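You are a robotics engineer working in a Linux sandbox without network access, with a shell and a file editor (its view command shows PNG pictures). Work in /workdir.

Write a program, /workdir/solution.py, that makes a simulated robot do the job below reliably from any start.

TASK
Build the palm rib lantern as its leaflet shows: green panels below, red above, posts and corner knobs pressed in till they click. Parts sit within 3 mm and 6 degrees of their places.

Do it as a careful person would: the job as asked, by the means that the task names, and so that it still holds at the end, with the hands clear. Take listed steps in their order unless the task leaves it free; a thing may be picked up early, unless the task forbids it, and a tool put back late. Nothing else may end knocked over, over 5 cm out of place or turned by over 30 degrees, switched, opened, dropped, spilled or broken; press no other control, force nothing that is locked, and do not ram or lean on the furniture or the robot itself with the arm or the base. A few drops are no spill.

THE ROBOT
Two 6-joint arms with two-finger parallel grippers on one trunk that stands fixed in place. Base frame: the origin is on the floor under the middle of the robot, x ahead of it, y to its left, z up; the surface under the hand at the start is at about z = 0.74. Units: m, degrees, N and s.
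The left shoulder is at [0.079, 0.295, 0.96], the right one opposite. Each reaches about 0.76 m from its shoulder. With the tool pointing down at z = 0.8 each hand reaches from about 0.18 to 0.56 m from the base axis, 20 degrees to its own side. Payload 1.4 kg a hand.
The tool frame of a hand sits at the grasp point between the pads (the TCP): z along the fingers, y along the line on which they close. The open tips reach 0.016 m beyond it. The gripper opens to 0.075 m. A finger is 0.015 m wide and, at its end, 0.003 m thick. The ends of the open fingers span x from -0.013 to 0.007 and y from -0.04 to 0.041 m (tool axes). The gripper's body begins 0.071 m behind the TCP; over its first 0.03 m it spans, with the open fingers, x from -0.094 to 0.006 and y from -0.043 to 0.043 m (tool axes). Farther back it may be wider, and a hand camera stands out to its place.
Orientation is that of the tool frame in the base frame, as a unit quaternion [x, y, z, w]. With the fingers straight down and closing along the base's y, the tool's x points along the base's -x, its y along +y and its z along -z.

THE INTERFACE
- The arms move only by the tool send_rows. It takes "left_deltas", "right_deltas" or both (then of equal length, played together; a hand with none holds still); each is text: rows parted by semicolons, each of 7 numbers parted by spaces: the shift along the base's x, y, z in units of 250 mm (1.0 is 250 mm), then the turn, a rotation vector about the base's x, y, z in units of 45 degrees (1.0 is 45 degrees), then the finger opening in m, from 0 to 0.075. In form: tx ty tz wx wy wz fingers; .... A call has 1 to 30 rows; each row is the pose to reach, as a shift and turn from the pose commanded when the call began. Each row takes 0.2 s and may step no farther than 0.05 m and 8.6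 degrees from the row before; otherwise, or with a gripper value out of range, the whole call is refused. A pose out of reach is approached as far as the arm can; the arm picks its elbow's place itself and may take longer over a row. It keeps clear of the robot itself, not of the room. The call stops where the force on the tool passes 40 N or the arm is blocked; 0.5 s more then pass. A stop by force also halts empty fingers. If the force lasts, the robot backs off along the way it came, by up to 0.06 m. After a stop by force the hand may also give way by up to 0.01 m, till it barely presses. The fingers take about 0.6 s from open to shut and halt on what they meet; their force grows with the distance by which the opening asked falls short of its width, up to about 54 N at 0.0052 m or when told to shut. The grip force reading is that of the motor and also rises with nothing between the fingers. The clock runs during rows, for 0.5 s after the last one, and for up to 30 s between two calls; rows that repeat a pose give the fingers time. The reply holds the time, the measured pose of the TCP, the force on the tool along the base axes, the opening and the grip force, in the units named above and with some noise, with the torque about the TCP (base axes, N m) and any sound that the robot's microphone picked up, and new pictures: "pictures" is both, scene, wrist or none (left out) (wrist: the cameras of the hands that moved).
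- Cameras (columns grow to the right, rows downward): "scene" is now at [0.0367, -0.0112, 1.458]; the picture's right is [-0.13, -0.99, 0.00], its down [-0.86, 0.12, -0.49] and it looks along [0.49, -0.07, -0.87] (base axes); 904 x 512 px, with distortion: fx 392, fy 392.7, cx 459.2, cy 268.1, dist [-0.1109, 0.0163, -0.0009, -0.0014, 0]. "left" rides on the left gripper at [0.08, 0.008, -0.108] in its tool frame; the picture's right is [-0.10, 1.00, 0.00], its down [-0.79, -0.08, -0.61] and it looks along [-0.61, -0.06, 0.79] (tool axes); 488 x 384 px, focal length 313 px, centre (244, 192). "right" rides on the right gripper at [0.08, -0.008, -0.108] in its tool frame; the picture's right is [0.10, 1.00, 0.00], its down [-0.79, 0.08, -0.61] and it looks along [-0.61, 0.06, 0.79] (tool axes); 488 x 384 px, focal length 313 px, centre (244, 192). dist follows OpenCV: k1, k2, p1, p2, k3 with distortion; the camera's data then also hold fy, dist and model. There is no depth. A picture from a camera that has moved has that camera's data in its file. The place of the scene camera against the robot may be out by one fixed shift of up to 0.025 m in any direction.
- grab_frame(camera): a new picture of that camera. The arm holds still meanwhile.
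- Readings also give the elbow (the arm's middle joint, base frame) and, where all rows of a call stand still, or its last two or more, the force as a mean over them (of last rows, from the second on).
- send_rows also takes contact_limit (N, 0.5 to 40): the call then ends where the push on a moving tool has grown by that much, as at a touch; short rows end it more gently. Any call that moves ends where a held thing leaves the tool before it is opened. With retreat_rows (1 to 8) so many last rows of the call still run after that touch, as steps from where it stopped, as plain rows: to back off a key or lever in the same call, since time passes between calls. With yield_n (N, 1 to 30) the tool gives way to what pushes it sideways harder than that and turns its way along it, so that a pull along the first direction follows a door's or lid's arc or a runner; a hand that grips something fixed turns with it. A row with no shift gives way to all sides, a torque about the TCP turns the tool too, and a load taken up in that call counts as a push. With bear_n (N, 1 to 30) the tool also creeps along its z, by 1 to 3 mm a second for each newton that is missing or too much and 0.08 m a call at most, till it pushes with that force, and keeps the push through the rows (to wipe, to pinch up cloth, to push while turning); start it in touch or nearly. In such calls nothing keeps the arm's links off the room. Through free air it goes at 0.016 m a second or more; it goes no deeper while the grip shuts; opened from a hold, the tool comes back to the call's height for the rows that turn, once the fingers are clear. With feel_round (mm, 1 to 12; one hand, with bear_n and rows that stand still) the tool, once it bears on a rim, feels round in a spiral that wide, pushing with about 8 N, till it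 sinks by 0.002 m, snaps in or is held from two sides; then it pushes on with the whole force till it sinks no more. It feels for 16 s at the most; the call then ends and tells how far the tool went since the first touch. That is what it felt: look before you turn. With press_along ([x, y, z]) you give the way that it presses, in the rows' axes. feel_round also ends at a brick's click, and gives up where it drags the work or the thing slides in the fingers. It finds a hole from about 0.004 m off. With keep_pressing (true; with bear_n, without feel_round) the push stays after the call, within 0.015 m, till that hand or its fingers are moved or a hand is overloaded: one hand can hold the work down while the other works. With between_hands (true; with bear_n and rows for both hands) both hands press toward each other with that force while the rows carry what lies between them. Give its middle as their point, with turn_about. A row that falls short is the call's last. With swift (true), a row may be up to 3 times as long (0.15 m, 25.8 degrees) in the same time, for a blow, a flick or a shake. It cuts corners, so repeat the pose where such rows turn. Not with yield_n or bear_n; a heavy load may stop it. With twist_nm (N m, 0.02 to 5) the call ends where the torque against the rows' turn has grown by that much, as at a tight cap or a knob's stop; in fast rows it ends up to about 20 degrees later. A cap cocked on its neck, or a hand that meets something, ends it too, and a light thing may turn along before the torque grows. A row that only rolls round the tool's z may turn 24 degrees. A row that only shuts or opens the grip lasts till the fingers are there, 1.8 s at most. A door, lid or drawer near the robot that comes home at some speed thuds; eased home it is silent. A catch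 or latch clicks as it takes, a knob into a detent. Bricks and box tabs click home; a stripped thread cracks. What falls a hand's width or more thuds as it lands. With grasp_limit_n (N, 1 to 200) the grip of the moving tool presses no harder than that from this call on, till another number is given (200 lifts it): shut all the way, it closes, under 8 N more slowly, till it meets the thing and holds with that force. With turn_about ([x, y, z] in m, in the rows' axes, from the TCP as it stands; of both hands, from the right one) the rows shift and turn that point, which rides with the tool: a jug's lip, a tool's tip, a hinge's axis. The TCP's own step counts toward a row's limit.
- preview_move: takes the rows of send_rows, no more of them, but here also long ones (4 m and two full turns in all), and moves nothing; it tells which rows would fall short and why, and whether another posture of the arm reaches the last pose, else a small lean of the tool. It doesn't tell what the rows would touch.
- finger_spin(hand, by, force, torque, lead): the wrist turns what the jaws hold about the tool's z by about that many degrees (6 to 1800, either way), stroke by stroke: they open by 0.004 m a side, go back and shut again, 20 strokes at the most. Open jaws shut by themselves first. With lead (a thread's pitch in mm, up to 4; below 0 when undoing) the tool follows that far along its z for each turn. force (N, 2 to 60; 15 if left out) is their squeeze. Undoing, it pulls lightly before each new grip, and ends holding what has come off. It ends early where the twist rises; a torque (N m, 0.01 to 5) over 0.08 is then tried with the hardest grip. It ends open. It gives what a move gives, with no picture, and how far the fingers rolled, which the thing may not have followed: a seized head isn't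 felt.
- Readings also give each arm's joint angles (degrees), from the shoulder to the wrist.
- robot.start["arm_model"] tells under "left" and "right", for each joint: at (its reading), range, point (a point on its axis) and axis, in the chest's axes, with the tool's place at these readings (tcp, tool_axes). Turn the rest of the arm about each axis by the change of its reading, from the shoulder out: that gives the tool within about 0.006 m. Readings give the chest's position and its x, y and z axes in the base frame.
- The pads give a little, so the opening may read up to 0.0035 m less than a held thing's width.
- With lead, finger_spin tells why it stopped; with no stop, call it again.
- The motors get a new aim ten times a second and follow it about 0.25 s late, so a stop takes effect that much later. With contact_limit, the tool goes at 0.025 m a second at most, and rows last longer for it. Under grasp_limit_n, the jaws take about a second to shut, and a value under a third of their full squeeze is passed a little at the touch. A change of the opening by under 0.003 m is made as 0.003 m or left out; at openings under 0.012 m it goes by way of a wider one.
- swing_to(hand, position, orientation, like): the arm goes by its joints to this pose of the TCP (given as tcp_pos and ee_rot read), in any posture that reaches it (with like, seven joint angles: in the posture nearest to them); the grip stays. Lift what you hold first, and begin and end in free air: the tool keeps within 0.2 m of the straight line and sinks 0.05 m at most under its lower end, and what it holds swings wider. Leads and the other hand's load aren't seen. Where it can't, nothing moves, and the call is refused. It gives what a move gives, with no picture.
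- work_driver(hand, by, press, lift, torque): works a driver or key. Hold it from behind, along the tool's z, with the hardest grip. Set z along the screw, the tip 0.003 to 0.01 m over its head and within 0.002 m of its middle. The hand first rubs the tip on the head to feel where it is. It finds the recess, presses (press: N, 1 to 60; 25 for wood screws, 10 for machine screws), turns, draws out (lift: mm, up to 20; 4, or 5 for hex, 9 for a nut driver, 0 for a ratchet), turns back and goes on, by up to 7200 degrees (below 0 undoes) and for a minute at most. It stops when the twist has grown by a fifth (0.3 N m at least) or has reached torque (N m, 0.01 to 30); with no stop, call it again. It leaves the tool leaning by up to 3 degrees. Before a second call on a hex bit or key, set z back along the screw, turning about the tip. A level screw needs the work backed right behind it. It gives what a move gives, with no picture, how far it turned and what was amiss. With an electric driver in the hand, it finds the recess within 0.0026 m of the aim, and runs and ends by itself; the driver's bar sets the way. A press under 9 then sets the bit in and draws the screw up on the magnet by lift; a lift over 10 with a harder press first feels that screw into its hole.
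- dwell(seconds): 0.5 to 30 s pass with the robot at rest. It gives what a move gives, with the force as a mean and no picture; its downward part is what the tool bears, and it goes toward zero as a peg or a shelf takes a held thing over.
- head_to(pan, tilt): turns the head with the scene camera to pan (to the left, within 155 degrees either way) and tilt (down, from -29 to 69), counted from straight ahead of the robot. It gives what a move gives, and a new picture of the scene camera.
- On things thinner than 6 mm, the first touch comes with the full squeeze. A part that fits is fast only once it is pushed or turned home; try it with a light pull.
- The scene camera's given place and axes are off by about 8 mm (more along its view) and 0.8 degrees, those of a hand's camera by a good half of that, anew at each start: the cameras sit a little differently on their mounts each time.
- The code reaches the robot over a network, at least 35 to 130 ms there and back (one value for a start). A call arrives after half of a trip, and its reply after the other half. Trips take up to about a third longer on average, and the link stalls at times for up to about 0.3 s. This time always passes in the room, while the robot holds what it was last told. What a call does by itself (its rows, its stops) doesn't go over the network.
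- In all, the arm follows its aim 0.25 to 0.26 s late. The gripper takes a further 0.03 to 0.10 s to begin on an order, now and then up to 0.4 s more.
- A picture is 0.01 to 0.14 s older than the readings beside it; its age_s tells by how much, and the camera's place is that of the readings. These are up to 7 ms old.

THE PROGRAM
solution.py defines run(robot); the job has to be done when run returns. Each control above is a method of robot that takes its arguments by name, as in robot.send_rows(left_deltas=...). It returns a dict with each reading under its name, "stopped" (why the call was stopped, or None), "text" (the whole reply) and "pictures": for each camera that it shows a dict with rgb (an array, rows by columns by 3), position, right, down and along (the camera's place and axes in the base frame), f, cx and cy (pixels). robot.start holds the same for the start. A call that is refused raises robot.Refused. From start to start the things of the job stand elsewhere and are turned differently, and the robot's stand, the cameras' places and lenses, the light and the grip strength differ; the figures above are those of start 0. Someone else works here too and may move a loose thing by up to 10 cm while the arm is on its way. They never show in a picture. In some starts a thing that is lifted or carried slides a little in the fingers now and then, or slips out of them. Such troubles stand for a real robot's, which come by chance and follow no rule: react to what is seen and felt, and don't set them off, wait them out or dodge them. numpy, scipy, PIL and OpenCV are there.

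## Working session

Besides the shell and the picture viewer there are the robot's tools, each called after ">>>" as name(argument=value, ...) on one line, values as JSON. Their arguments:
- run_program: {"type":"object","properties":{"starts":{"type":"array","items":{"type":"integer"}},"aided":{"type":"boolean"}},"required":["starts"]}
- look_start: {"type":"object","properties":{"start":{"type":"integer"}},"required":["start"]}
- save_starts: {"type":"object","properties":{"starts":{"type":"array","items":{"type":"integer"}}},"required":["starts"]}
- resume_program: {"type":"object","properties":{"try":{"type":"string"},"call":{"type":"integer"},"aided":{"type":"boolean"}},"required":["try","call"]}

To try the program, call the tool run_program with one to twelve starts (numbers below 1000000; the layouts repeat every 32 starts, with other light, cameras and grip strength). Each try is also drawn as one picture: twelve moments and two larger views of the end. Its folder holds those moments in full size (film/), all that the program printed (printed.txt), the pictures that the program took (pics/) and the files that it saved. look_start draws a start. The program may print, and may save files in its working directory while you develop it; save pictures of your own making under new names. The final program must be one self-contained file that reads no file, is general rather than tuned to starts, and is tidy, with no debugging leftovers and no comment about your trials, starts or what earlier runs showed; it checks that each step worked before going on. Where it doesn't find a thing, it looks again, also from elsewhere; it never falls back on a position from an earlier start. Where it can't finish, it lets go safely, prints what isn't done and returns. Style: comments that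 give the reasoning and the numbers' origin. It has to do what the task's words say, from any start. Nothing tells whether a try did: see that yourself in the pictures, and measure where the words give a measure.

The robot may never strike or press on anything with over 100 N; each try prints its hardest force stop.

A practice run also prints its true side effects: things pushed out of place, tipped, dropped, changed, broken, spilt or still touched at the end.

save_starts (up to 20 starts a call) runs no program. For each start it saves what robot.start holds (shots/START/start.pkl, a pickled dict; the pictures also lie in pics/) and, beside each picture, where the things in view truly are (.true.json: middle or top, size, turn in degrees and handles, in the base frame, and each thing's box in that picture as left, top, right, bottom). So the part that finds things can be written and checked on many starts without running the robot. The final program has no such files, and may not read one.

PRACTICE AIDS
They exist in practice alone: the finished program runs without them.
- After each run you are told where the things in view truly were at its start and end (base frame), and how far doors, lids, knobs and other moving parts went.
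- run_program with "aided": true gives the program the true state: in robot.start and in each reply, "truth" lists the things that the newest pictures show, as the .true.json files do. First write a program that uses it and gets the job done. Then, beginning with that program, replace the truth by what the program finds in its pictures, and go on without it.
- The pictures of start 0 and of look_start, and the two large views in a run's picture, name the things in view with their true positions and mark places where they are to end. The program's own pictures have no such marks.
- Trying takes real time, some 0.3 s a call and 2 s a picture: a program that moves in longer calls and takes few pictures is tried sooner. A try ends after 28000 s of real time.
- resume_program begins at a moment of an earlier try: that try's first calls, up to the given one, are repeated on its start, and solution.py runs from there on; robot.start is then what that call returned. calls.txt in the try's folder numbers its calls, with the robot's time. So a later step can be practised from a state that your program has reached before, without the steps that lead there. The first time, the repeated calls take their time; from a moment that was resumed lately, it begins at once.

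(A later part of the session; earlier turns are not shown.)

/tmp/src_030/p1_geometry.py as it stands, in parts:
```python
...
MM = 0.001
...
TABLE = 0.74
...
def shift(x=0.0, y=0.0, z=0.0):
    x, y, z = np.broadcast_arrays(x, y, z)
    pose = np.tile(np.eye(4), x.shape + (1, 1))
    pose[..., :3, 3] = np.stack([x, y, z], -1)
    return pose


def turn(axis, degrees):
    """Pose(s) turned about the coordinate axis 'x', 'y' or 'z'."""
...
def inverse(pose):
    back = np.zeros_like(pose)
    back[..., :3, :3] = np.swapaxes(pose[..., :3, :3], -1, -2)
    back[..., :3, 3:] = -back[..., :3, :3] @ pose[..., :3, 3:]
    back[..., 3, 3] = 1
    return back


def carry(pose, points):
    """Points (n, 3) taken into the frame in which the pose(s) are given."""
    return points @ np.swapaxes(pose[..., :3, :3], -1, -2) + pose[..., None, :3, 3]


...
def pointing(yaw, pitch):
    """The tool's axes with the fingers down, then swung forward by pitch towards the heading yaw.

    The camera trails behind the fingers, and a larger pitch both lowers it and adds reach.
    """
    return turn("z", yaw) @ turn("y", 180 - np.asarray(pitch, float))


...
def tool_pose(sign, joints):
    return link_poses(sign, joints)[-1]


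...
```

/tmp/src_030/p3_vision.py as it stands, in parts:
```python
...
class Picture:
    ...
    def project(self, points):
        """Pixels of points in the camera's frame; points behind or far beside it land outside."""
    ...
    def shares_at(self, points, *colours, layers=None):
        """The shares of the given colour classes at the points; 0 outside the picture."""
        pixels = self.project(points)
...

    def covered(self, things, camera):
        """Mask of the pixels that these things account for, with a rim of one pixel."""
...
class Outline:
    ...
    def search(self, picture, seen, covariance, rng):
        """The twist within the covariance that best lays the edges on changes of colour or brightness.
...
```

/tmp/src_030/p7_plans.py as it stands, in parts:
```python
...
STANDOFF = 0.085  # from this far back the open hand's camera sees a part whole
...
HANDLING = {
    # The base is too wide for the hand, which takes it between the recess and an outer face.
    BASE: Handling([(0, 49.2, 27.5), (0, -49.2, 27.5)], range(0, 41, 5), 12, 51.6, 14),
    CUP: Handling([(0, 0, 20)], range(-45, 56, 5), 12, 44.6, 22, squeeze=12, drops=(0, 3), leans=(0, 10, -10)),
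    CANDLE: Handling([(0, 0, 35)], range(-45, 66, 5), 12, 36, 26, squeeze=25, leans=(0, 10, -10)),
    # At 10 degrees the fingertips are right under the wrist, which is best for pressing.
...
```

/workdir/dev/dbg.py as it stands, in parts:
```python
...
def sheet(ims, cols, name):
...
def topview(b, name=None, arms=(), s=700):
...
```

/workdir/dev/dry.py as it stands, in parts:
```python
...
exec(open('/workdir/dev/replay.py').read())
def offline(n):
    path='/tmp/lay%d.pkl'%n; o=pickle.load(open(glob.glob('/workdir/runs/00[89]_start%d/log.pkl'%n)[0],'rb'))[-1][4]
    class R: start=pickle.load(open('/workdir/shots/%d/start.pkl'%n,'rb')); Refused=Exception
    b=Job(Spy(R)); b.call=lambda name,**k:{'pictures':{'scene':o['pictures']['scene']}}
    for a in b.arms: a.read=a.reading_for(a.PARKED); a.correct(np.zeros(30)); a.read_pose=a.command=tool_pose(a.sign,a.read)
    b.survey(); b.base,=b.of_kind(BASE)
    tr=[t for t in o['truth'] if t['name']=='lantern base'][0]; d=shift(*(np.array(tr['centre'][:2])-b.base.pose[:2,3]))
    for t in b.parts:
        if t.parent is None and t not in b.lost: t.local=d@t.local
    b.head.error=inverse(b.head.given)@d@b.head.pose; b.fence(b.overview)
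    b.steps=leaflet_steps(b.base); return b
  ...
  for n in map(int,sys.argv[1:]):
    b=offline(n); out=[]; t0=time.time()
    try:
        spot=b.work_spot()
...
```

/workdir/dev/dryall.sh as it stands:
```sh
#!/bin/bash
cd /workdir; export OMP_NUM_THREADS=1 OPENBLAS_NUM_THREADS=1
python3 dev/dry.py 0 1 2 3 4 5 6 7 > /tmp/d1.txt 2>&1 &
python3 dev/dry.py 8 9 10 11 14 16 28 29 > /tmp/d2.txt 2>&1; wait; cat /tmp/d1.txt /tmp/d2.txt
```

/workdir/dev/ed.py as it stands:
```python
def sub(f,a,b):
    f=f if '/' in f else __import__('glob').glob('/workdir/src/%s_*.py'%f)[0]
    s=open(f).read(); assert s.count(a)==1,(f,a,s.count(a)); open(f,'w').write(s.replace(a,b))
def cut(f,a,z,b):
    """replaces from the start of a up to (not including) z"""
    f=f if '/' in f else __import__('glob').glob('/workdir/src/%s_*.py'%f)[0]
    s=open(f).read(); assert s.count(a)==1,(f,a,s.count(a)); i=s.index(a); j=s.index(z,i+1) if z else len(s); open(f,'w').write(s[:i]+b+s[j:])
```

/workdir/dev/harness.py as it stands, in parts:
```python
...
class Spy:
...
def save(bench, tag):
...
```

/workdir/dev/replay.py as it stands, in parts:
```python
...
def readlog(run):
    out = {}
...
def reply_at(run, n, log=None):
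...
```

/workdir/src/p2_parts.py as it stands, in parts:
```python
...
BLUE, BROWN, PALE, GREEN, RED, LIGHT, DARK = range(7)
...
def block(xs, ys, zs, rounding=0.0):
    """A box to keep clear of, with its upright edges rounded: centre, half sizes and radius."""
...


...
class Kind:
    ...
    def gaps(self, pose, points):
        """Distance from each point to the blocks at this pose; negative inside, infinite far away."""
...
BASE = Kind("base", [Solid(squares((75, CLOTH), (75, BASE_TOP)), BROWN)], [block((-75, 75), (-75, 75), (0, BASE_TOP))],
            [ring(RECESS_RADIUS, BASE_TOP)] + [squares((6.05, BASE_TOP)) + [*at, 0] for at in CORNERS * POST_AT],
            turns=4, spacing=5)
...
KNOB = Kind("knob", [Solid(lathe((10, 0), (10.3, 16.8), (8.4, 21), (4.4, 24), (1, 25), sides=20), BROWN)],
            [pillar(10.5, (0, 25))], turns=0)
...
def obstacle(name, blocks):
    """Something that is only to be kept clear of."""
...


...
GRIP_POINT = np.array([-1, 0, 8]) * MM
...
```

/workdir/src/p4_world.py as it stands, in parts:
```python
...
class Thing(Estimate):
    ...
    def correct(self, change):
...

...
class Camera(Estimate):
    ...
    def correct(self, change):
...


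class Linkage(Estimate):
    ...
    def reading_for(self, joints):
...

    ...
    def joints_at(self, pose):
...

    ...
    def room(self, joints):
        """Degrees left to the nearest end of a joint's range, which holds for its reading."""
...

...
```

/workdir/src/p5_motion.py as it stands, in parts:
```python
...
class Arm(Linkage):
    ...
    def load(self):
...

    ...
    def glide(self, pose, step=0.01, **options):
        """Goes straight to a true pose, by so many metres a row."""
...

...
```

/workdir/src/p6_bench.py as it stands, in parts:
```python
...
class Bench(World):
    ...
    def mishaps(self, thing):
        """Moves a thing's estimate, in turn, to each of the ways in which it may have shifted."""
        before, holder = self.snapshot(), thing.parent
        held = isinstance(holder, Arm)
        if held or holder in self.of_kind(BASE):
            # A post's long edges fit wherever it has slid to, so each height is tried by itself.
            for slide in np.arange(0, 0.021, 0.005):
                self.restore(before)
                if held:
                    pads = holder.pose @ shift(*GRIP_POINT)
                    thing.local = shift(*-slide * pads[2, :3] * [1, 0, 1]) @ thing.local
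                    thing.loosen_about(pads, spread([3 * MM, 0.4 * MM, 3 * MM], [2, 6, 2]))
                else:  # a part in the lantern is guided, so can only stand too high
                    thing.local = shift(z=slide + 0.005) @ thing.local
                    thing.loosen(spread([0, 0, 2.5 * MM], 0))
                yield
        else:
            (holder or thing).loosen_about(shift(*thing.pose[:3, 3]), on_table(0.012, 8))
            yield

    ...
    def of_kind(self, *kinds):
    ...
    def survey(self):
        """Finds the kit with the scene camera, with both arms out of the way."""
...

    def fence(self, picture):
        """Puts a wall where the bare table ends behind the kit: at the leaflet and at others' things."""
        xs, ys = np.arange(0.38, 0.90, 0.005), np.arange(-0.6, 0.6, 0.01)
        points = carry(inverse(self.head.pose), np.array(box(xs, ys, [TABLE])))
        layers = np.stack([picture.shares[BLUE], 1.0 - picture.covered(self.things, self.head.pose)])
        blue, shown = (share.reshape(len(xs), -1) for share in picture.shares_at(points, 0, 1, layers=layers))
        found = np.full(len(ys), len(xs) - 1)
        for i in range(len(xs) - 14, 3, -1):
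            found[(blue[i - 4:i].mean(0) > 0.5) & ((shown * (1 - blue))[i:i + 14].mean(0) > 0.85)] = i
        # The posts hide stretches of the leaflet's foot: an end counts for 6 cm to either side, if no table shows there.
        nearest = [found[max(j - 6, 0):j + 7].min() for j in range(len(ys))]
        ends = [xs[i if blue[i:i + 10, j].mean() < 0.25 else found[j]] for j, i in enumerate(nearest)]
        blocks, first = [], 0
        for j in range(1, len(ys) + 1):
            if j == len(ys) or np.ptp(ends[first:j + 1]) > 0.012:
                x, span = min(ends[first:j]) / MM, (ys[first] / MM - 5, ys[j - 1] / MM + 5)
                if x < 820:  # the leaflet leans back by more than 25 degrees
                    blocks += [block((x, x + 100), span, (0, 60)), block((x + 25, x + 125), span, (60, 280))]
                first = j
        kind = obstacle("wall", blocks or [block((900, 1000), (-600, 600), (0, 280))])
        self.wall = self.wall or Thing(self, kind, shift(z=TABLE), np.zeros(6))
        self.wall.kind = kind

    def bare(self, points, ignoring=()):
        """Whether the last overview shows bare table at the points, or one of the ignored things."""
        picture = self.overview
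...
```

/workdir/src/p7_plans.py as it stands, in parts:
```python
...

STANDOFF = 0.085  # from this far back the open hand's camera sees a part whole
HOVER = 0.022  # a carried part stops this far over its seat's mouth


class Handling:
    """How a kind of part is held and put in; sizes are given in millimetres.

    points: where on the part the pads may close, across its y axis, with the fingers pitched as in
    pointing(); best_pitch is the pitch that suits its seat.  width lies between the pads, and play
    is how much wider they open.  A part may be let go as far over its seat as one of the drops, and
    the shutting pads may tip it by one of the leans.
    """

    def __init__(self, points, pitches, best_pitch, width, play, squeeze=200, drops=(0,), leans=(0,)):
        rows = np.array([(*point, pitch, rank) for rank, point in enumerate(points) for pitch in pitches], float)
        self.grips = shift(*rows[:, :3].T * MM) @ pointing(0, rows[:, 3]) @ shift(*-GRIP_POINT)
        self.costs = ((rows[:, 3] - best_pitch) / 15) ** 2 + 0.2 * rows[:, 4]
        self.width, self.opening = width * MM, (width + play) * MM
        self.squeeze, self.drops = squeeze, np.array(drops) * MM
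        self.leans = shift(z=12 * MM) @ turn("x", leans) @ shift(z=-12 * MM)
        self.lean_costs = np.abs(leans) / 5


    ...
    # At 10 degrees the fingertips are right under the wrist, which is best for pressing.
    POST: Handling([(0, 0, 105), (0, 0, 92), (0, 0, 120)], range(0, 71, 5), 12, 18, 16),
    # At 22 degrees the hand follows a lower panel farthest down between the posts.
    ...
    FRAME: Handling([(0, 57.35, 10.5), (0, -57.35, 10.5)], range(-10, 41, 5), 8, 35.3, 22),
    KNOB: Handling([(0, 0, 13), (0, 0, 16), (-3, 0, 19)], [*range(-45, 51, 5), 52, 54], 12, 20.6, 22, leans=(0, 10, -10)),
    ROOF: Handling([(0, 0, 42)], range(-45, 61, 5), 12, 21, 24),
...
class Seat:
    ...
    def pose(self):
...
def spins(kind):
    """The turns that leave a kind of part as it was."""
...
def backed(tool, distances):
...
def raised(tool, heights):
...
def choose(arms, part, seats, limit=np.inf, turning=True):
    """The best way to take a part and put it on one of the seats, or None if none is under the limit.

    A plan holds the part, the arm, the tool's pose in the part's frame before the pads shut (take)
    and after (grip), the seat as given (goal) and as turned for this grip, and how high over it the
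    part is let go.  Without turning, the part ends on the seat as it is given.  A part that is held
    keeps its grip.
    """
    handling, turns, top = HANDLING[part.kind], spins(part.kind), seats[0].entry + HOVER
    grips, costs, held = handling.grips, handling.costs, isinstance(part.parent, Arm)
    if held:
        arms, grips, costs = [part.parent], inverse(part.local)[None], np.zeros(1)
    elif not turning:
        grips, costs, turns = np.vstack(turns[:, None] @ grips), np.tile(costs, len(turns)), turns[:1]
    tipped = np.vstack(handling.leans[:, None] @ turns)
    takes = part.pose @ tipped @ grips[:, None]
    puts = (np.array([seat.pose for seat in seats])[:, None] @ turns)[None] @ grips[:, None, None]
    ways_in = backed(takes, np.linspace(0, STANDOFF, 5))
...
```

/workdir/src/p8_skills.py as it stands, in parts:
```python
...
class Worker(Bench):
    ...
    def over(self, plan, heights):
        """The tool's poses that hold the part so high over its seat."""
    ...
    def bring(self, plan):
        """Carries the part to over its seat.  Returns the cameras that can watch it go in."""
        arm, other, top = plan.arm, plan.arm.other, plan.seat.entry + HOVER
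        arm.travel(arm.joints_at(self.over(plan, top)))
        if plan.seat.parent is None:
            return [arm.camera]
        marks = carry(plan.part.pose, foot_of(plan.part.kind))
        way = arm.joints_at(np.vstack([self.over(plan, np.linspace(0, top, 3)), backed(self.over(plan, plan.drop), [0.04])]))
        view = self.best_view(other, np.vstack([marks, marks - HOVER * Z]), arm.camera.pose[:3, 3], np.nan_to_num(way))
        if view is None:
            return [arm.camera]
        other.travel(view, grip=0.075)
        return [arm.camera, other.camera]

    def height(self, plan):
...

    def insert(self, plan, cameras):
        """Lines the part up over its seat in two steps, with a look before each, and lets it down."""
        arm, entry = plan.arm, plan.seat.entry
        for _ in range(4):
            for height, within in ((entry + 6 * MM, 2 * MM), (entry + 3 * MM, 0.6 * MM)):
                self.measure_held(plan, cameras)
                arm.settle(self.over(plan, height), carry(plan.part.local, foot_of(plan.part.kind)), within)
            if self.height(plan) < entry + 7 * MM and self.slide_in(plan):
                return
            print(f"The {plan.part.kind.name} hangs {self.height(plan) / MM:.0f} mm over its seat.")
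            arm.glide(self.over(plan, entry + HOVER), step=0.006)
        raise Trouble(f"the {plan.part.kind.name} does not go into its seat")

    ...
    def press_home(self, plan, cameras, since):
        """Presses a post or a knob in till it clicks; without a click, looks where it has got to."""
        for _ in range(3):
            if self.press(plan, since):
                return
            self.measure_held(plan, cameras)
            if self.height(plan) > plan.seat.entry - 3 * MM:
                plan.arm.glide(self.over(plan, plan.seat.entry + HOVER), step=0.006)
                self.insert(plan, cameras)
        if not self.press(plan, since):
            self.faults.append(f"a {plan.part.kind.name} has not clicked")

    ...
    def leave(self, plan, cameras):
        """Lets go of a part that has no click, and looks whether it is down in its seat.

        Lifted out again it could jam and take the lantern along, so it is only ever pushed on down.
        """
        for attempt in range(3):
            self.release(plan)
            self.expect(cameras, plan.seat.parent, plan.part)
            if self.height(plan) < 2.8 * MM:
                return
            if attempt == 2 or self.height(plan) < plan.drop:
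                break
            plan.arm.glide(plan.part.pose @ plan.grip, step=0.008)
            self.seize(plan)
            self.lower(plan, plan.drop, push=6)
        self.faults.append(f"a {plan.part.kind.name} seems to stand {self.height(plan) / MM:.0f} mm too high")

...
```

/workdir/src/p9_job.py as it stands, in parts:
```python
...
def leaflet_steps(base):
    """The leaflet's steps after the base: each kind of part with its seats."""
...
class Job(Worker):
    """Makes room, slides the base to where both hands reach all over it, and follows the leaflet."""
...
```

View /tmp/m.png

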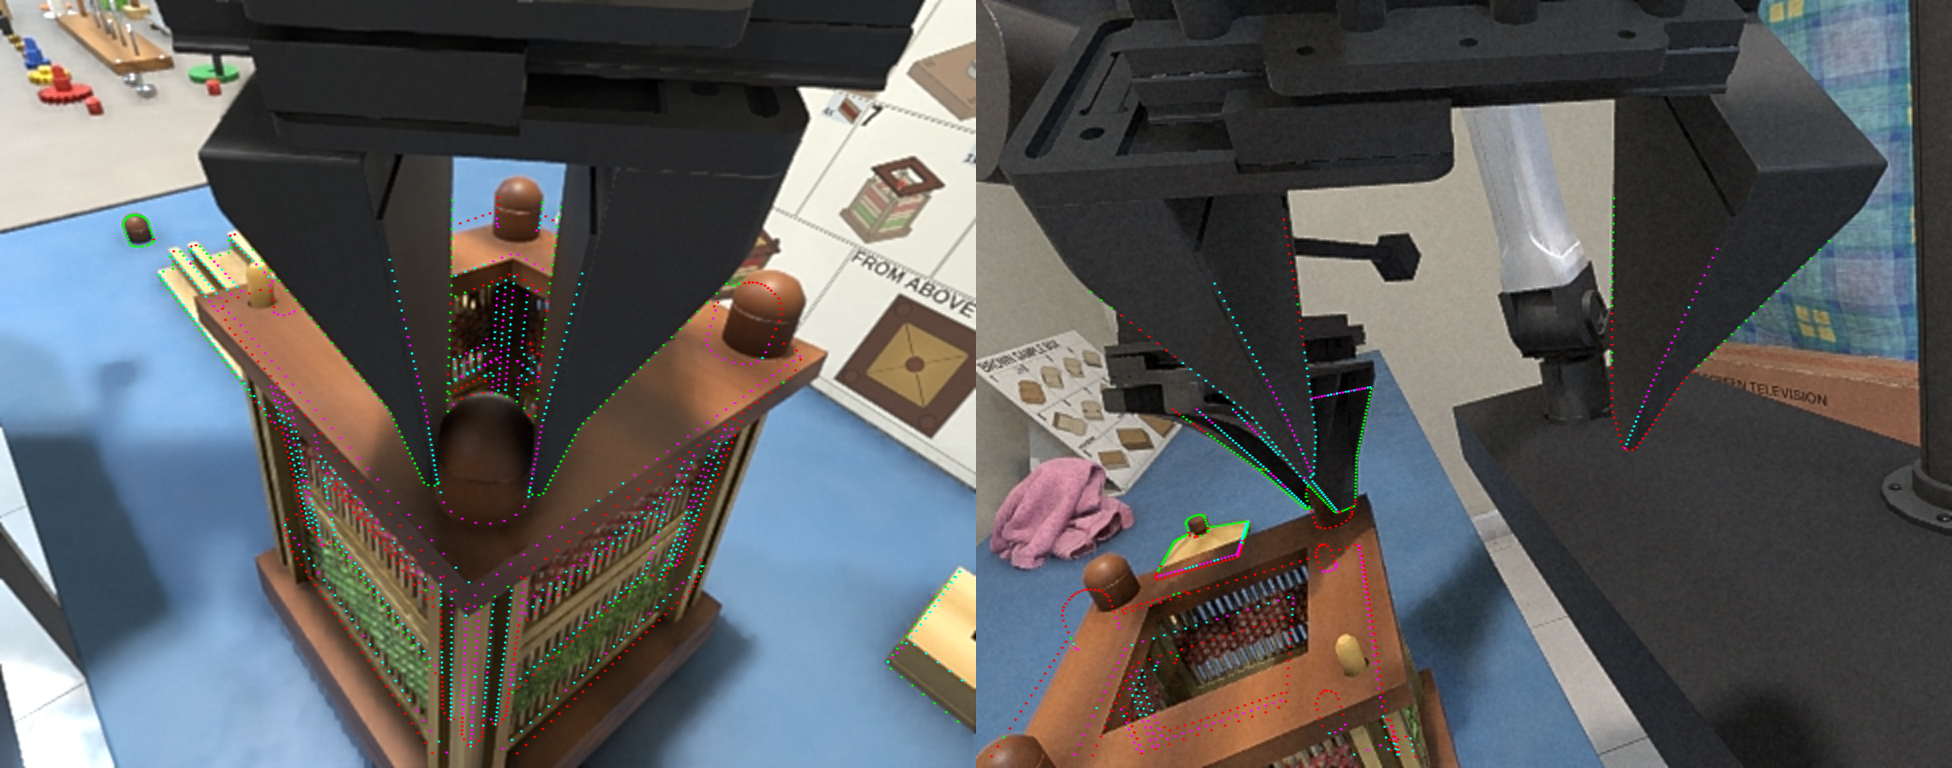

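```bash
cd /workdir; cat > /tmp/e.py <<'EOF'
exec(open('/workdir/dev/ed.py').read())
sub('p6','np.arange(0, 0.021, 0.005)','np.arange(0, 0.031, 0.005)')
sub('p8','''            if self.height(plan) < 2.8 * MM:
                return
            if attempt == 2''','''            if self.height(plan) < 5 * MM:  # seen edge-on, a panel's height is good to 4 mm only
                return
            if attempt == 2''')
sub('p7','''STANDOFF = 0.085  # from this far back the open hand's camera sees a part whole
HOVER = 0.022  # a carried part stops this far over its seat's mouth
''','''STANDOFF = 0.085  # from this far back the open hand's camera sees a part whole
''')
sub('p7','''    the shutting pads may tip it by one of the leans.
    """

    def __init__(self, points, pitches, best_pitch, width, play, squeeze=200, drops=(0,), leans=(0,)):''','''    the shutting pads may tip it by one of the leans.  It is first brought to hover over the seat's
    mouth, higher than it can have slid down between the pads.
    """

    def __init__(self, points, pitches, best_pitch, width, play, squeeze=200, drops=(0,), leans=(0,), hover=18):''')
sub('p7','self.squeeze, self.drops = squeeze, np.array(drops) * MM','self.squeeze, self.drops, self.hover = squeeze, np.array(drops) * MM, hover * MM')
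sub('p7','range(0, 71, 5), 12, 18, 16),','range(0, 71, 5), 12, 18, 16, hover=36),')
sub('p7','''    handling, turns, top = HANDLING[part.kind], spins(part.kind), seats[0].entry + HOVER
''','''    handling, turns = HANDLING[part.kind], spins(part.kind)
    top = seats[0].entry + handling.hover
''')
sub('p8','''        arm, other, top = plan.arm, plan.arm.other, plan.seat.entry + HOVER
''','''        arm, other, hover = plan.arm, plan.arm.other, HANDLING[plan.part.kind].hover
        top = plan.seat.entry + hover
''')
sub('p8','marks - HOVER * Z','marks - hover * Z')
sub('p8','''            arm.glide(self.over(plan, entry + HOVER), step=0.006)''','''            self.back_up(plan)''')
sub('p8','''                plan.arm.glide(self.over(plan, plan.seat.entry + HOVER), step=0.006)''','''                self.back_up(plan)''')
sub('p8','''    def insert(self''','''    def back_up(self, plan):
        plan.arm.glide(self.over(plan, plan.seat.entry + HANDLING[plan.part.kind].hover), step=0.006)

    def insert(self''')
s=open('/workdir/dev/dry.py').read()
s=s.replace("""    path='/tmp/lay%d.pkl'%n; o=pickle.load(open(glob.glob('/workdir/runs/00[89]_start%d/log.pkl'%n)[0],'rb'))[-1][4]
    class R: start=pickle.load(open('/workdir/shots/%d/start.pkl'%n,'rb')); Refused=Exception
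    b=Job(Spy(R)); b.call=lambda name,**k:{'pictures':{'scene':o['pictures']['scene']}}
    for a in b.arms: a.read""","""    old=glob.glob('/workdir/runs/00[89]_start%d/log.pkl'%n)
    if old: o=pickle.load(open(old[0],'rb'))[-1][4]
    else:
        for d in sorted(glob.glob('/workdir/runs/0[2-9]?_start%d'%n))[::-1]:
            log=readlog(os.path.basename(d)); k=[k for k in log if log[k][1].get('camera')=='scene' and 'truth' in log[k][2]]
            if k and k[0]<20: o=reply_at(os.path.basename(d),k[0],log); break
    class R: start=pickle.load(open('/workdir/shots/0/start.pkl','rb')); Refused=Exception
    b=Job(Spy(R)); b.call=lambda name,**k:{'pictures':{'scene':o['pictures']['scene']}}
    rng=np.random.default_rng(SEED*100+n)
    for a in b.arms: a.errors[:6]=rng.normal(0,1.8,6)*bool(SEED)
    for a in b.arms: a.read""").replace("def offline(n):","SEED=int(os.environ.get('SEED',0))\ndef offline(n):").replace("    b=offline(n); out=[]; t0=time.time()\n","    try: b=offline(n)\n    except UnboundLocalError: print(n,'no data'); continue\n    out=[]; t0=time.time()\n")
open('/workdir/dev/dry.py','w').write(s)
open('/workdir/dev/dryall.sh','w').write('''#!/bin/bash
cd /workdir; export OMP_NUM_THREADS=1 OPENBLAS_NUM_THREADS=1
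python3 dev/dry.py $(seq 0 15) > /tmp/d1.txt 2>&1 &
python3 dev/dry.py $(seq 16 31) > /tmp/d2.txt 2>&1; wait; cat /tmp/d1.txt /tmp/d2.txt > /tmp/d.txt
python3 - <<'E'
import re
for l in open('/tmp/d.txt'):
    w=l.split(); i=l.find('!!')
    print(*w[:2],*[x for x in (l[:i] if i>=0 else l).split()[2:] if '>' in x or (re.search(r':([\\d.]+)',x) and float(re.search(r':([\\d.]+)',x)[1])>5)], l[i:].strip()[:110] if i>=0 else '')
E
''')
EOF
python3 /tmp/e.py; grep -n HOVER src/*.py; time SEED=1 dev/dryall.sh
```

```text
0 2s rooR:0.2/10>500,-540 basL:0.2/10>340,0 
1 2s rooR:0.0/10>480,-560 knoL:0.0/10>300,160 basL:0.3/10>340,0 
2 2s knoR:0.0/10>380,-379 basL:0.4/15>360,0 knoR:5.8/45>440,-299 
3 4s rooR:0.1/10>540,-319 canL:0.0/10>340,300 knoL:0.0/10>340,380 knoR:0.0/10>320,-359 knoR:4.1/40>340,220 basL:0.2/10>350,0 
4 4s rooR:0.0/15>380,-540 knoR:0.0/10>320,-159 knoR:0.0/10>460,-119 knoL:0.0/10>380,220 basL:0.3/15>350,0 
5 3s rooR:0.0/10>440,-560 basL:0.3/10>340,15 
6 5s rooR:0.2/10>420,-560 canL:0.0/10>300,300 cupR:0.0/10>300,120 basR:0.4/15>320,-45 
7 2s basR:0.3/10>340,-30 
8 3s knoL:0.0/10>300,160 basL:0.3/10>350,0 canR:6.8/40>380,-500 knoR:5.3/45>340,240 
9 2s rooR:0.1/10>380,-459 basL:0.4/10>310,-15 
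10 4s rooR:0.1/10>380,-459 knoL:0.0/10>340,220 basL:0.1/10>340,30 knoR:8.0/52>380,-119 
11 4s rooR:0.1/10>500,-459 basL:0.4/10>340,-30 
12 3s knoR:0.1/10>440,-540 basR:0.3/10>360,-30 
13 4s rooR:0.2/10>500,-379 knoL:0.0/10>320,160 knoR:0.0/10>380,-480 knoR:0.0/10>320,-359 knoR:0.1/10>320,-439 basL:0.2/10>340,0 
14 7s knoR:0.0/10>460,-399 cupR:4.1/15>360,-119 knoR:0.5/20>540,-419 basL:0.2/10>320,45 
15 4s basL:0.3/10>340,-30 
16 3s canR:0.0/10>380,-379 knoL:0.0/10>340,380 knoR:0.0/10>480,-79 basL:0.2/10>350,0 cupL:5.8/45>320,-159 !!no knob can be reached [[766.0, -273.0]] rooL:0.5/20
17 3s rooR:0.1/10>540,-359 basL:0.2/10>340,0 
18 6s basR:0.3/10>340,-15 
19 4s rooR:0.0/10>380,-480 knoR:0.0/10>340,-379 basL:0.3/10>360,15 
Traceback (most 
File "/workdir/dev/dry.py", <module> 
try: b=offline(n) 
~~~~~~~^^^ 
File "/workdir/dev/dry.py", 
log=readlog(os.path.basename(d)); k=[k 
File "<string>", 
FileNotFoundError: [Errno 
real	4m41.173s
user	5m46.460s
sys	0m0.628s
```

```bash
cd /workdir; python3 - <<'EOF'
s=open('dev/dry.py').read()
s=s.replace("except UnboundLocalError:","except (UnboundLocalError,FileNotFoundError):")
s=s.replace("def offline(n):","""def offline(n):
    c='/tmp/laycache/ck_0000_%d.pkl'%n; os.makedirs('/tmp/laycache',exist_ok=True); os.chdir('/tmp/laycache')
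    if not os.path.exists(c):
        b=offline0(n); b.call=None; b.pic=b.overview.data; save(b,n)
    b=load(c,Fake); b.overview=Picture(b.pic); b.overview.blinds=np.zeros((0,4)); rng=np.random.default_rng(SEED*100+n)
    for a in b.arms:
        a.errors[:6]=rng.normal(0,1.8,6)*bool(SEED); a.read=a.reading_for(a.PARKED); a.correct(np.zeros(30)); a.read_pose=a.command=tool_pose(a.sign,a.read)
    b.fence(b.overview); b.steps=leaflet_steps(b.base); return b
def offline0(n):""")
s=s.replace("""    rng=np.random.default_rng(SEED*100+n)
    for a in b.arms: a.errors[:6]=rng.normal(0,1.8,6)*bool(SEED)
    for a in b.arms: a.read=a.reading_for(a.PARKED); a.correct(np.zeros(30)); a.read_pose=a.command=tool_pose(a.sign,a.read)
    b.survey(); b.base,=b.of_kind(BASE)""","""    for a in b.arms: a.read=a.reading_for(a.PARKED); a.correct(np.zeros(30)); a.read_pose=a.command=tool_pose(a.sign,a.read)
    b.survey(); b.base,=b.of_kind(BASE); b.overview.data=o['pictures']['scene']""")
s=s.replace("for d in sorted(glob.glob('/workdir/runs/0[2-9]?_start%d'%n))[::-1]:","for d in [d for d in sorted(glob.glob('/workdir/runs/0[2-9]?_start%d'%n))[::-1] if os.path.exists(d+'/log.pkl')]:")
open('dev/dry.py','w').write(s)
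EOF
time SEED=2 dev/dryall.sh
```

```text
0 2s rooR:0.2/10>500,-540 basL:0.2/10>340,0 
1 2s rooR:0.0/10>480,-560 knoL:0.0/10>300,160 basL:0.3/10>340,0 
2 2s knoR:0.0/10>380,-379 basL:0.4/15>360,0 knoR:6.6/50>440,-299 
3 4s rooR:0.1/10>540,-319 canL:0.0/10>340,300 knoL:0.0/10>340,380 knoR:0.0/10>320,-359 knoR:4.1/40>340,220 basL:0.2/10>350,0 
4 4s rooR:0.0/15>380,-540 knoR:0.0/10>320,-159 knoR:0.0/10>460,-119 knoL:0.0/10>380,220 basL:0.5/15>350,0 
5 4s rooR:0.0/10>440,-560 basL:0.3/10>340,15 knoR:4.8/15>260,-299 
6 5s rooR:0.2/10>420,-560 canL:0.0/10>300,300 cupR:0.0/10>300,120 basR:0.4/15>320,-45 
7 2s basR:0.3/10>340,-30 
8 3s knoL:0.0/10>300,160 basL:0.3/10>350,0 canR:6.7/40>380,-500 knoR:5.2/45>340,240 
9 2s rooR:0.1/10>380,-459 basL:0.4/10>310,-15 
10 3s rooR:0.1/10>380,-459 knoL:0.0/10>340,220 basL:0.1/10>340,30 knoR:7.8/45>380,-119 
11 4s rooR:0.1/10>500,-459 basL:0.4/10>340,-30 
12 3s knoR:0.1/10>440,-540 basR:0.3/10>360,-30 
13 3s rooR:0.2/10>500,-379 knoL:0.0/10>320,160 knoR:0.0/10>380,-480 knoR:0.0/10>320,-359 knoR:0.1/10>320,-439 basL:0.2/10>340,0 
14 6s knoR:0.0/10>460,-399 cupL:2.3/10>380,520 knoR:0.5/20>540,-419 basL:0.2/10>320,45 
15 3s basL:0.3/10>340,-30 
16 3s canR:0.0/10>380,-379 knoL:0.0/10>340,380 knoR:0.0/10>480,-79 basL:0.2/10>350,0 cupL:5.9/45>320,-159 !!no knob can be reached [[766.0, -273.0]] rooL:0.3/15
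17 3s rooR:0.1/10>540,-359 basL:0.2/10>340,0 
18 6s basR:0.3/10>340,-15 
19 4s rooR:0.0/10>380,-480 knoR:0.0/10>340,-379 basL:0.3/10>360,15 
Traceback (most 
File "/workdir/dev/dry.py", <module> 
try: b=offline(n) 
~~~~~~~^^^ 
File "/workdir/dev/dry.py", 
b=offline0(n); b.call=None; 
File "/workdir/dev/dry.py", 
b.survey(); b.base,=b.of_kind(BASE); 
~~~~~~~~^^ 
File "/workdir/src/p6_bench.py", 
self.call("head_to", pan=0, 
~~~~~~~~~^^^^^^^^^^^^^^^^^^^^^^^^^^^ 
File "/workdir/dev/dry.py", <lambda> 
b=Job(Spy(R)); b.call=lambda 
^ 
NameError: cannot 
real	4m39.366s
user	5m48.276s
sys	0m0.424s
```

```bash
cd /workdir; sed -i 's/except (UnboundLocalError,FileNotFoundError):/except (NameError,FileNotFoundError):/' dev/dry.py; export OMP_NUM_THREADS=1 OPENBLAS_NUM_THREADS=1; (SEED=2 python3 dev/dry.py $(seq 21 31) > /tmp/d2.txt 2>&1 &) ; cat > /tmp/t.py <<'EOF'
__name__='x'
exec(open('/workdir/dev/dry.py').read())
b=offline(16); k=max(b.of_kind(KNOB),key=lambda t:t.pose[0,3]); arm=b.arms[1]; print(k.pose[:3,3])
for p in (45,50,52,54,56,58,60):
  for pt in ((0,0,16),(-3,0,19),(0,0,21)):
    T=shift(*k.pose[:3,3])@turn('z',2)@shift(*np.array(pt)*MM)@pointing(0,p)@shift(*-GRIP_POINT)
    P=np.vstack([backed(T,np.linspace(0,STANDOFF,5)),raised(T,[.015,.035])]); q=arm.joints_at(P)
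    print(p,pt,arm.room(q).round(0),(arm.gaps(np.nan_to_num(q),.0426,[k],others=arm.PARKED)*1e3).round(1),q[0].round(0))
topview(b,'/tmp/m.png')
im=cv2.imread('/tmp/m.png'); sheet([im,b.pic['rgb'][...,::-1].copy()],2,'/tmp/m.png')
EOF
python3 /tmp/t.py
```

```text
[ 0.77 -0.27  0.74]
45 (0, 0, 16) [-90. -90.   4.  20.  30. -90. -90.] [60.  60.  -7.5  4.7 16.4 60.  60. ] [ 2. nan nan nan 90.  0.]
45 (-3, 0, 19) [-90. -90.   9.  22.  32. -90. -90.] [60.  60.  -4.6  5.6 14.  60.  60. ] [ 2. nan nan nan 90.  0.]
45 (0, 0, 21) [-90. -90.   4.  20.  29. -90. -90.] [60.  60.  -7.5  4.9 17.5 60.  60. ] [ 2. nan nan nan 90.  0.]
50 (0, 0, 16) [-90.  11.  25.  35.  43. -90. -90.] [60.  -7.7  1.3  4.7  5.4 60.  60. ] [ 2. nan nan nan 90.  0.]
50 (-3, 0, 19) [-90.  14.  28.  37.  45. -90. -90.] [60.  -7.5  2.2  5.3  2.6 60.  60. ] [ 2. nan nan nan 90.  0.]
50 (0, 0, 21) [-90.  11.  25.  35.  43. -90. -90.] [60.  -7.7  2.3  5.1  5.4 60.  60. ] [ 2. nan nan nan 90.  0.]
52 (0, 0, 16) [-90.  18.  31.  40.  48. -90. -90.] [60.  -7.5  1.4  4.9  1.7 60.  60. ] [ 2. nan nan nan 90.  0.]
52 (-3, 0, 19) [-0. 21. 33. 42. 49.  0. -1.] [-8.2 -4.6  2.3  5.9 -1.  -8.2 -8.2] [ 2. 87. 24. 17. 90.  0.]
52 (0, 0, 21) [-90.  18.  31.  40.  48. -90. -90.] [60.  -7.5  2.3  4.9  1.7 60.  60. ] [ 2. nan nan nan 90.  0.]
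54 (0, 0, 16) [ 6. 24. 35. 44. 52.  7.  6.] [-8.8 -3.3  0.8  2.2 -1.6 -8.3 -8.3] [ 2. 85. 30. 11. 90.  0.]
54 (-3, 0, 19) [10. 26. 37. 45. 53. 11. 10.] [-7.8 -2.2  0.6  3.8 -1.5 -7.8 -7.8] [ 2. 82. 34.  9. 90.  0.]
54 (0, 0, 21) [ 6. 24. 35. 44. 52.  7.  6.] [-8.3 -3.3  2.1  4.8 -1.6 -8.3 -8.3] [ 2. 84. 30. 12. 90.  0.]
56 (0, 0, 16) [13. 28. 39. 48. 55. 14. 14.] [-7.9 -2.4 -1.8  0.  -1.5 -7.9 -7.9] [ 2. 82. 37.  5. 90.  0.]
56 (-3, 0, 19) [17. 30. 41. 49. 56. 17. 17.] [-7.7 -2.1 -2.   1.7 -1.4 -7.7 -7.7] [ 2. 80. 41.  3. 90.  0.]
56 (0, 0, 21) [14. 29. 39. 48. 55. 14. 14.] [-7.9 -2.2 -1.   2.1 -1.5 -7.9 -7.9] [ 2. 81. 38.  5. 90.  0.]
58 (0, 0, 16) [19. 32. 42. 51. 58. 20. 20.] [-12.2  -4.2  -3.   -0.7  -1.3  -7.7  -7.7] [ 2. 80. 43. -1. 90.  0.]
58 (-3, 0, 19) [22. 34. 44. 52. 60. 22. 22.] [-9.2 -4.4 -3.3  1.  -1.6 -7.6 -7.6] [ 2. 78. 46. -2. 90.  0.]
58 (0, 0, 21) [19. 32. 43. 51. 58. 20. 20.] [-7.7 -2.6 -2.9  0.7 -1.3 -7.7 -7.7] [ 2. 79. 43. -0. 90.  0.]
60 (0, 0, 16) [23. 36. 45. 54. 61. 24. 24.] [-17.1  -7.   -5.3   0.1  -1.6  -7.5  -7.5] [ 2. 79. 47. -6. 90.  0.]
60 (-3, 0, 19) [26. 37. 47. 55. 62. 26. 27.] [-14.1  -7.2  -3.8   1.7  -1.6  -5.9  -5.9] [ 2. 77. 50. -7. 90.  0.]
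60 (0, 0, 21) [23. 36. 46. 54. 61. 24. 24.] [-12.1  -6.   -3.5   0.8  -1.6  -7.5  -7.5] [ 2. 78. 47. -5. 90.  0.]
```

View /tmp/m.png

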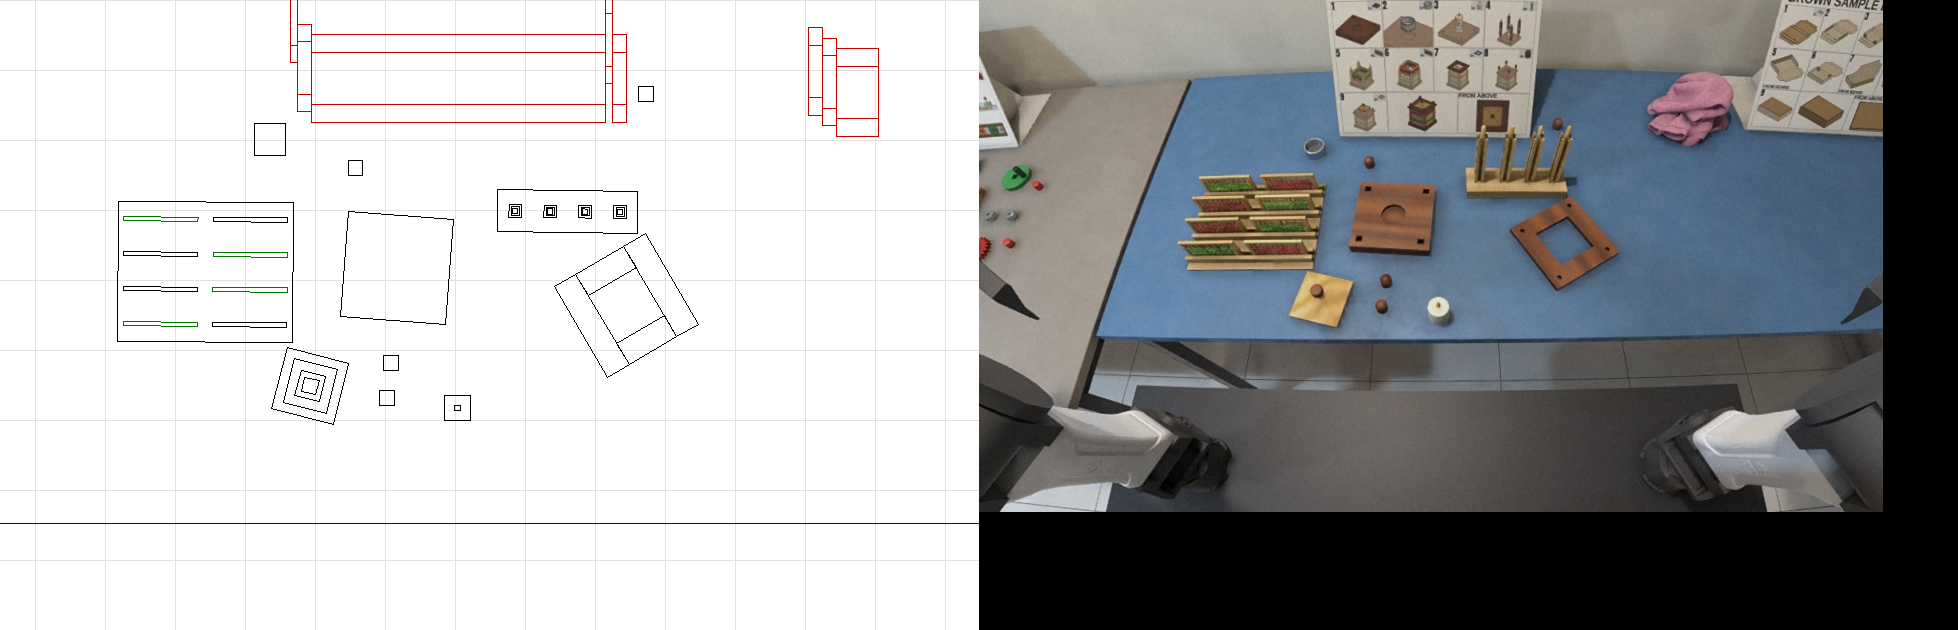

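```bash
cd /workdir; cat > /tmp/e.py <<'EOF'
exec(open('/workdir/dev/ed.py').read())
cut('p6','    def fence(self','        kind = obstacle("wall"','''    def fence(self, picture):
        """Puts a wall where the bare table ends behind the kit: at the leaflet and at others' things.

        The table is scanned along rays from under the camera, as that is where tall things seem to lie.
        """
        xs, slopes, eye = np.arange(0.38, 0.90, 0.005), np.arange(-1.0, 1.0, 0.012), self.head.pose[:3, 3]
        ys = eye[1] + np.outer(xs - eye[0], slopes)
        points = carry(inverse(self.head.pose), shift(xs[:, None], ys, TABLE)[..., :3, 3])
        layers = np.stack([picture.shares[BLUE], 1.0 - picture.covered(self.things, self.head.pose)])
        blue, shown = picture.shares_at(points, 0, 1, layers=layers)
        found = np.full(len(slopes), len(xs) - 1)
        for i in range(len(xs) - 14, 3, -1):
            found[(blue[i - 4:i].mean(0) > 0.5) & ((shown * (1 - blue))[i:i + 14].mean(0) > 0.85)] = i
        # The posts hide stretches of the leaflet's foot: an end counts for 6 cm to either side, if no table shows there.
        nearest = [found[max(j - 7, 0):j + 8].min() for j in range(len(slopes))]
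        ends = [i if blue[i:i + 10, j].mean() < 0.25 else found[j] for j, i in enumerate(nearest)]
        blocks, first = [], 0
        for j in range(1, len(slopes) + 1):
            if j == len(slopes) or np.ptp(ends[first:j + 1]) > 2:
                i = min(ends[first:j])
                x, span = xs[i] / MM, (ys[i, first] / MM - 4, ys[i, j - 1] / MM + 4)
                if x < 820:  # the leaflet leans back by more than 25 degrees
                    blocks += [block((x, x + 100), span, (0, 60)), block((x + 25, x + 125), span, (60, 280))]
                first = j
''')
sub('p7','52, 54], 12, 20.6, 22,','52, 54], 12, 20.6, 18,')
EOF
python3 /tmp/e.py; cat /tmp/d2.txt | cut -c1-330; export OMP_NUM_THREADS=1 OPENBLAS_NUM_THREADS=1; cat > /tmp/t.py <<'EOF'
__name__='x'
exec(open('/workdir/dev/dry.py').read())
ims=[]
for n in (16,0,3,8,10,14):
    b=offline(n); im=b.pic['rgb'][...,::-1].copy()
    for r in b.wall.kind.blocks[::2]:
        P=r[:3]+np.array([[-1,-1,-1],[-1,1,-1],[1,1,-1],[1,-1,-1]])*r[3:6]
        cv2.polylines(im,[np.rint(b.overview.project(carry(inverse(b.head.pose)@b.wall.pose,P))).astype(np.int32)],True,(0,0,255))
    ims.append(im[:340])
sheet(ims,2,'/tmp/m.png')
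EOF
python3 /tmp/t.py
```

```text
21 4s rooR:0.1/10>360,-359 cupR:0.0/10>380,-480 basL:0.2/10>310,45 cupR:0.1/10 canL:0.7/0 posR:0.6/20 posR:0.5/15 posR:0.2/15 posR:0.2/15 greL:1.4/20/d8 greL:1.4/20/d8 greL:1.8/20/d8 greL:1.1/20/d8 redL:1.3/20 redL:1.0/20 redL:1.0/25 redL:0.7/20 topR:1.1/5 knoR:0.5/20 knoR:0.2/15 knoR:0.2/15 rooR:0.2/15Traceback (most recent call last):
  File "/tmp/t.py", line 5, in <module>
    b=offline(n); im=b.pic['rgb'][...,::-1].copy()
  File "<string>", line 8, in offline
  File "<string>", line 33, in load
  File "<string>", line 16, in persistent_load
KeyError: 'kind'
```

View /tmp/m.png

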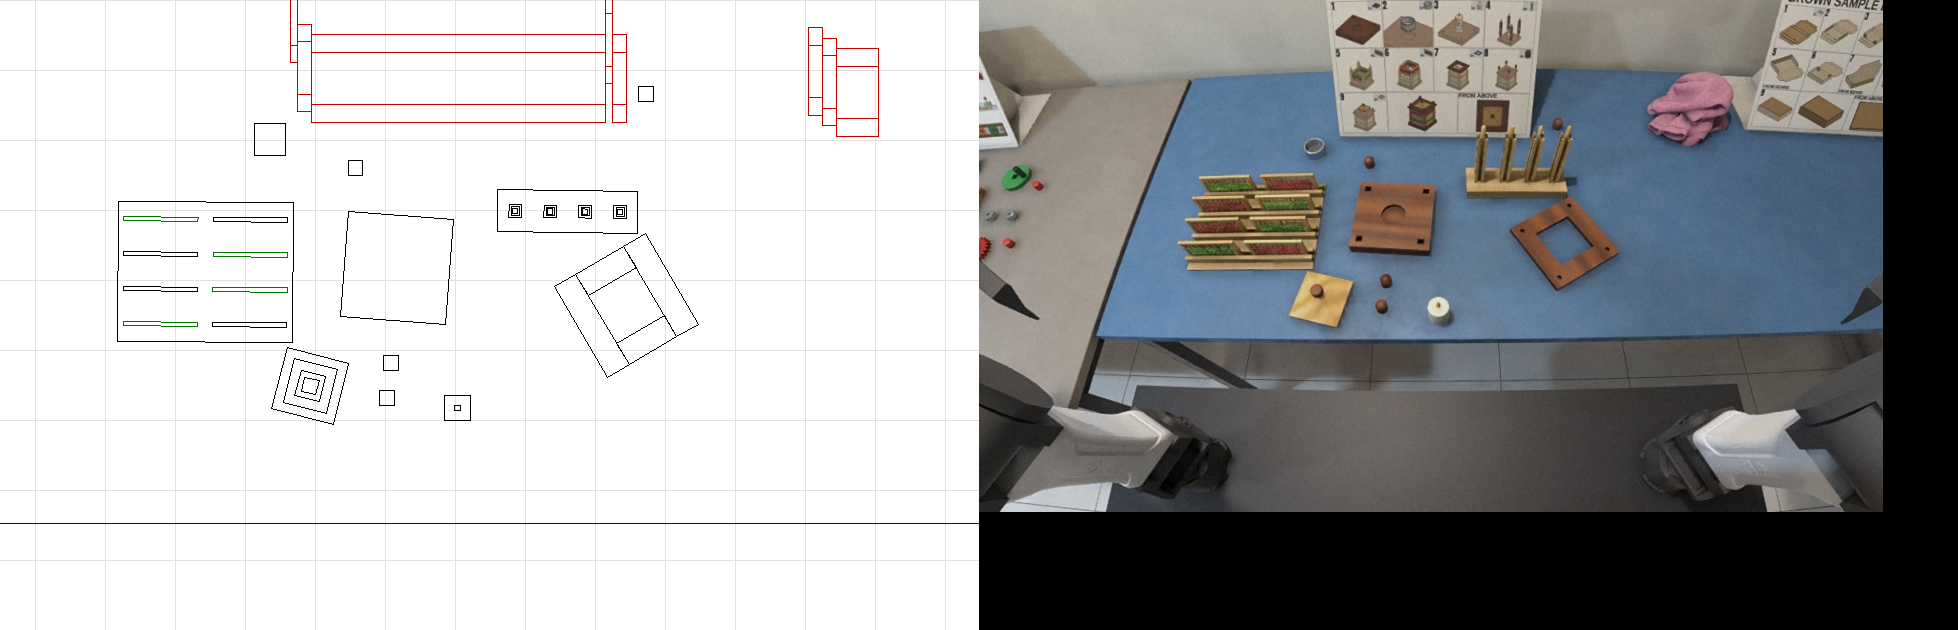

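```bash
cd /workdir; export OMP_NUM_THREADS=1 OPENBLAS_NUM_THREADS=1; sed -i "s/^def offline(n):/_n0=_names\ndef _names(): return {'kind':ROOF,**{k:v for k,v in _n0().items() if k!='kind'}}\ndef offline(n):/" dev/dry.py; python3 /tmp/t.py;  cat /tmp/d2.txt | cut -c1-330
```

```text
21 4s rooR:0.1/10>360,-359 cupR:0.0/10>380,-480 basL:0.2/10>310,45 cupR:0.1/10 canL:0.7/0 posR:0.6/20 posR:0.5/15 posR:0.2/15 posR:0.2/15 greL:1.4/20/d8 greL:1.4/20/d8 greL:1.8/20/d8 greL:1.1/20/d8 redL:1.3/20 redL:1.0/20 redL:1.0/25 redL:0.7/20 topR:1.1/5 knoR:0.5/20 knoR:0.2/15 knoR:0.2/15 rooR:0.2/15
22 3s rooR:0.1/10>500,-459 knoL:0.0/10>320,440 basL:0.3/15>340,0 cupL:0.3/10 canL:0.1/10 posR:0.5/20 posR:0.2/15 posR:0.2/15 posR:0.2/15 greL:2.0/25/d8 greL:1.3/20/d8 greL:3.1/25/d8 greL:1.7/20/d8 redR:0.9/30 redL:0.9/20 redL:2.5/25 redL:1.0/20 topR:1.1/5 knoR:0.4/20 knoR:0.1/15 knoL:0.1/10 knoR:0.3/10 rooR:0.4/15
```

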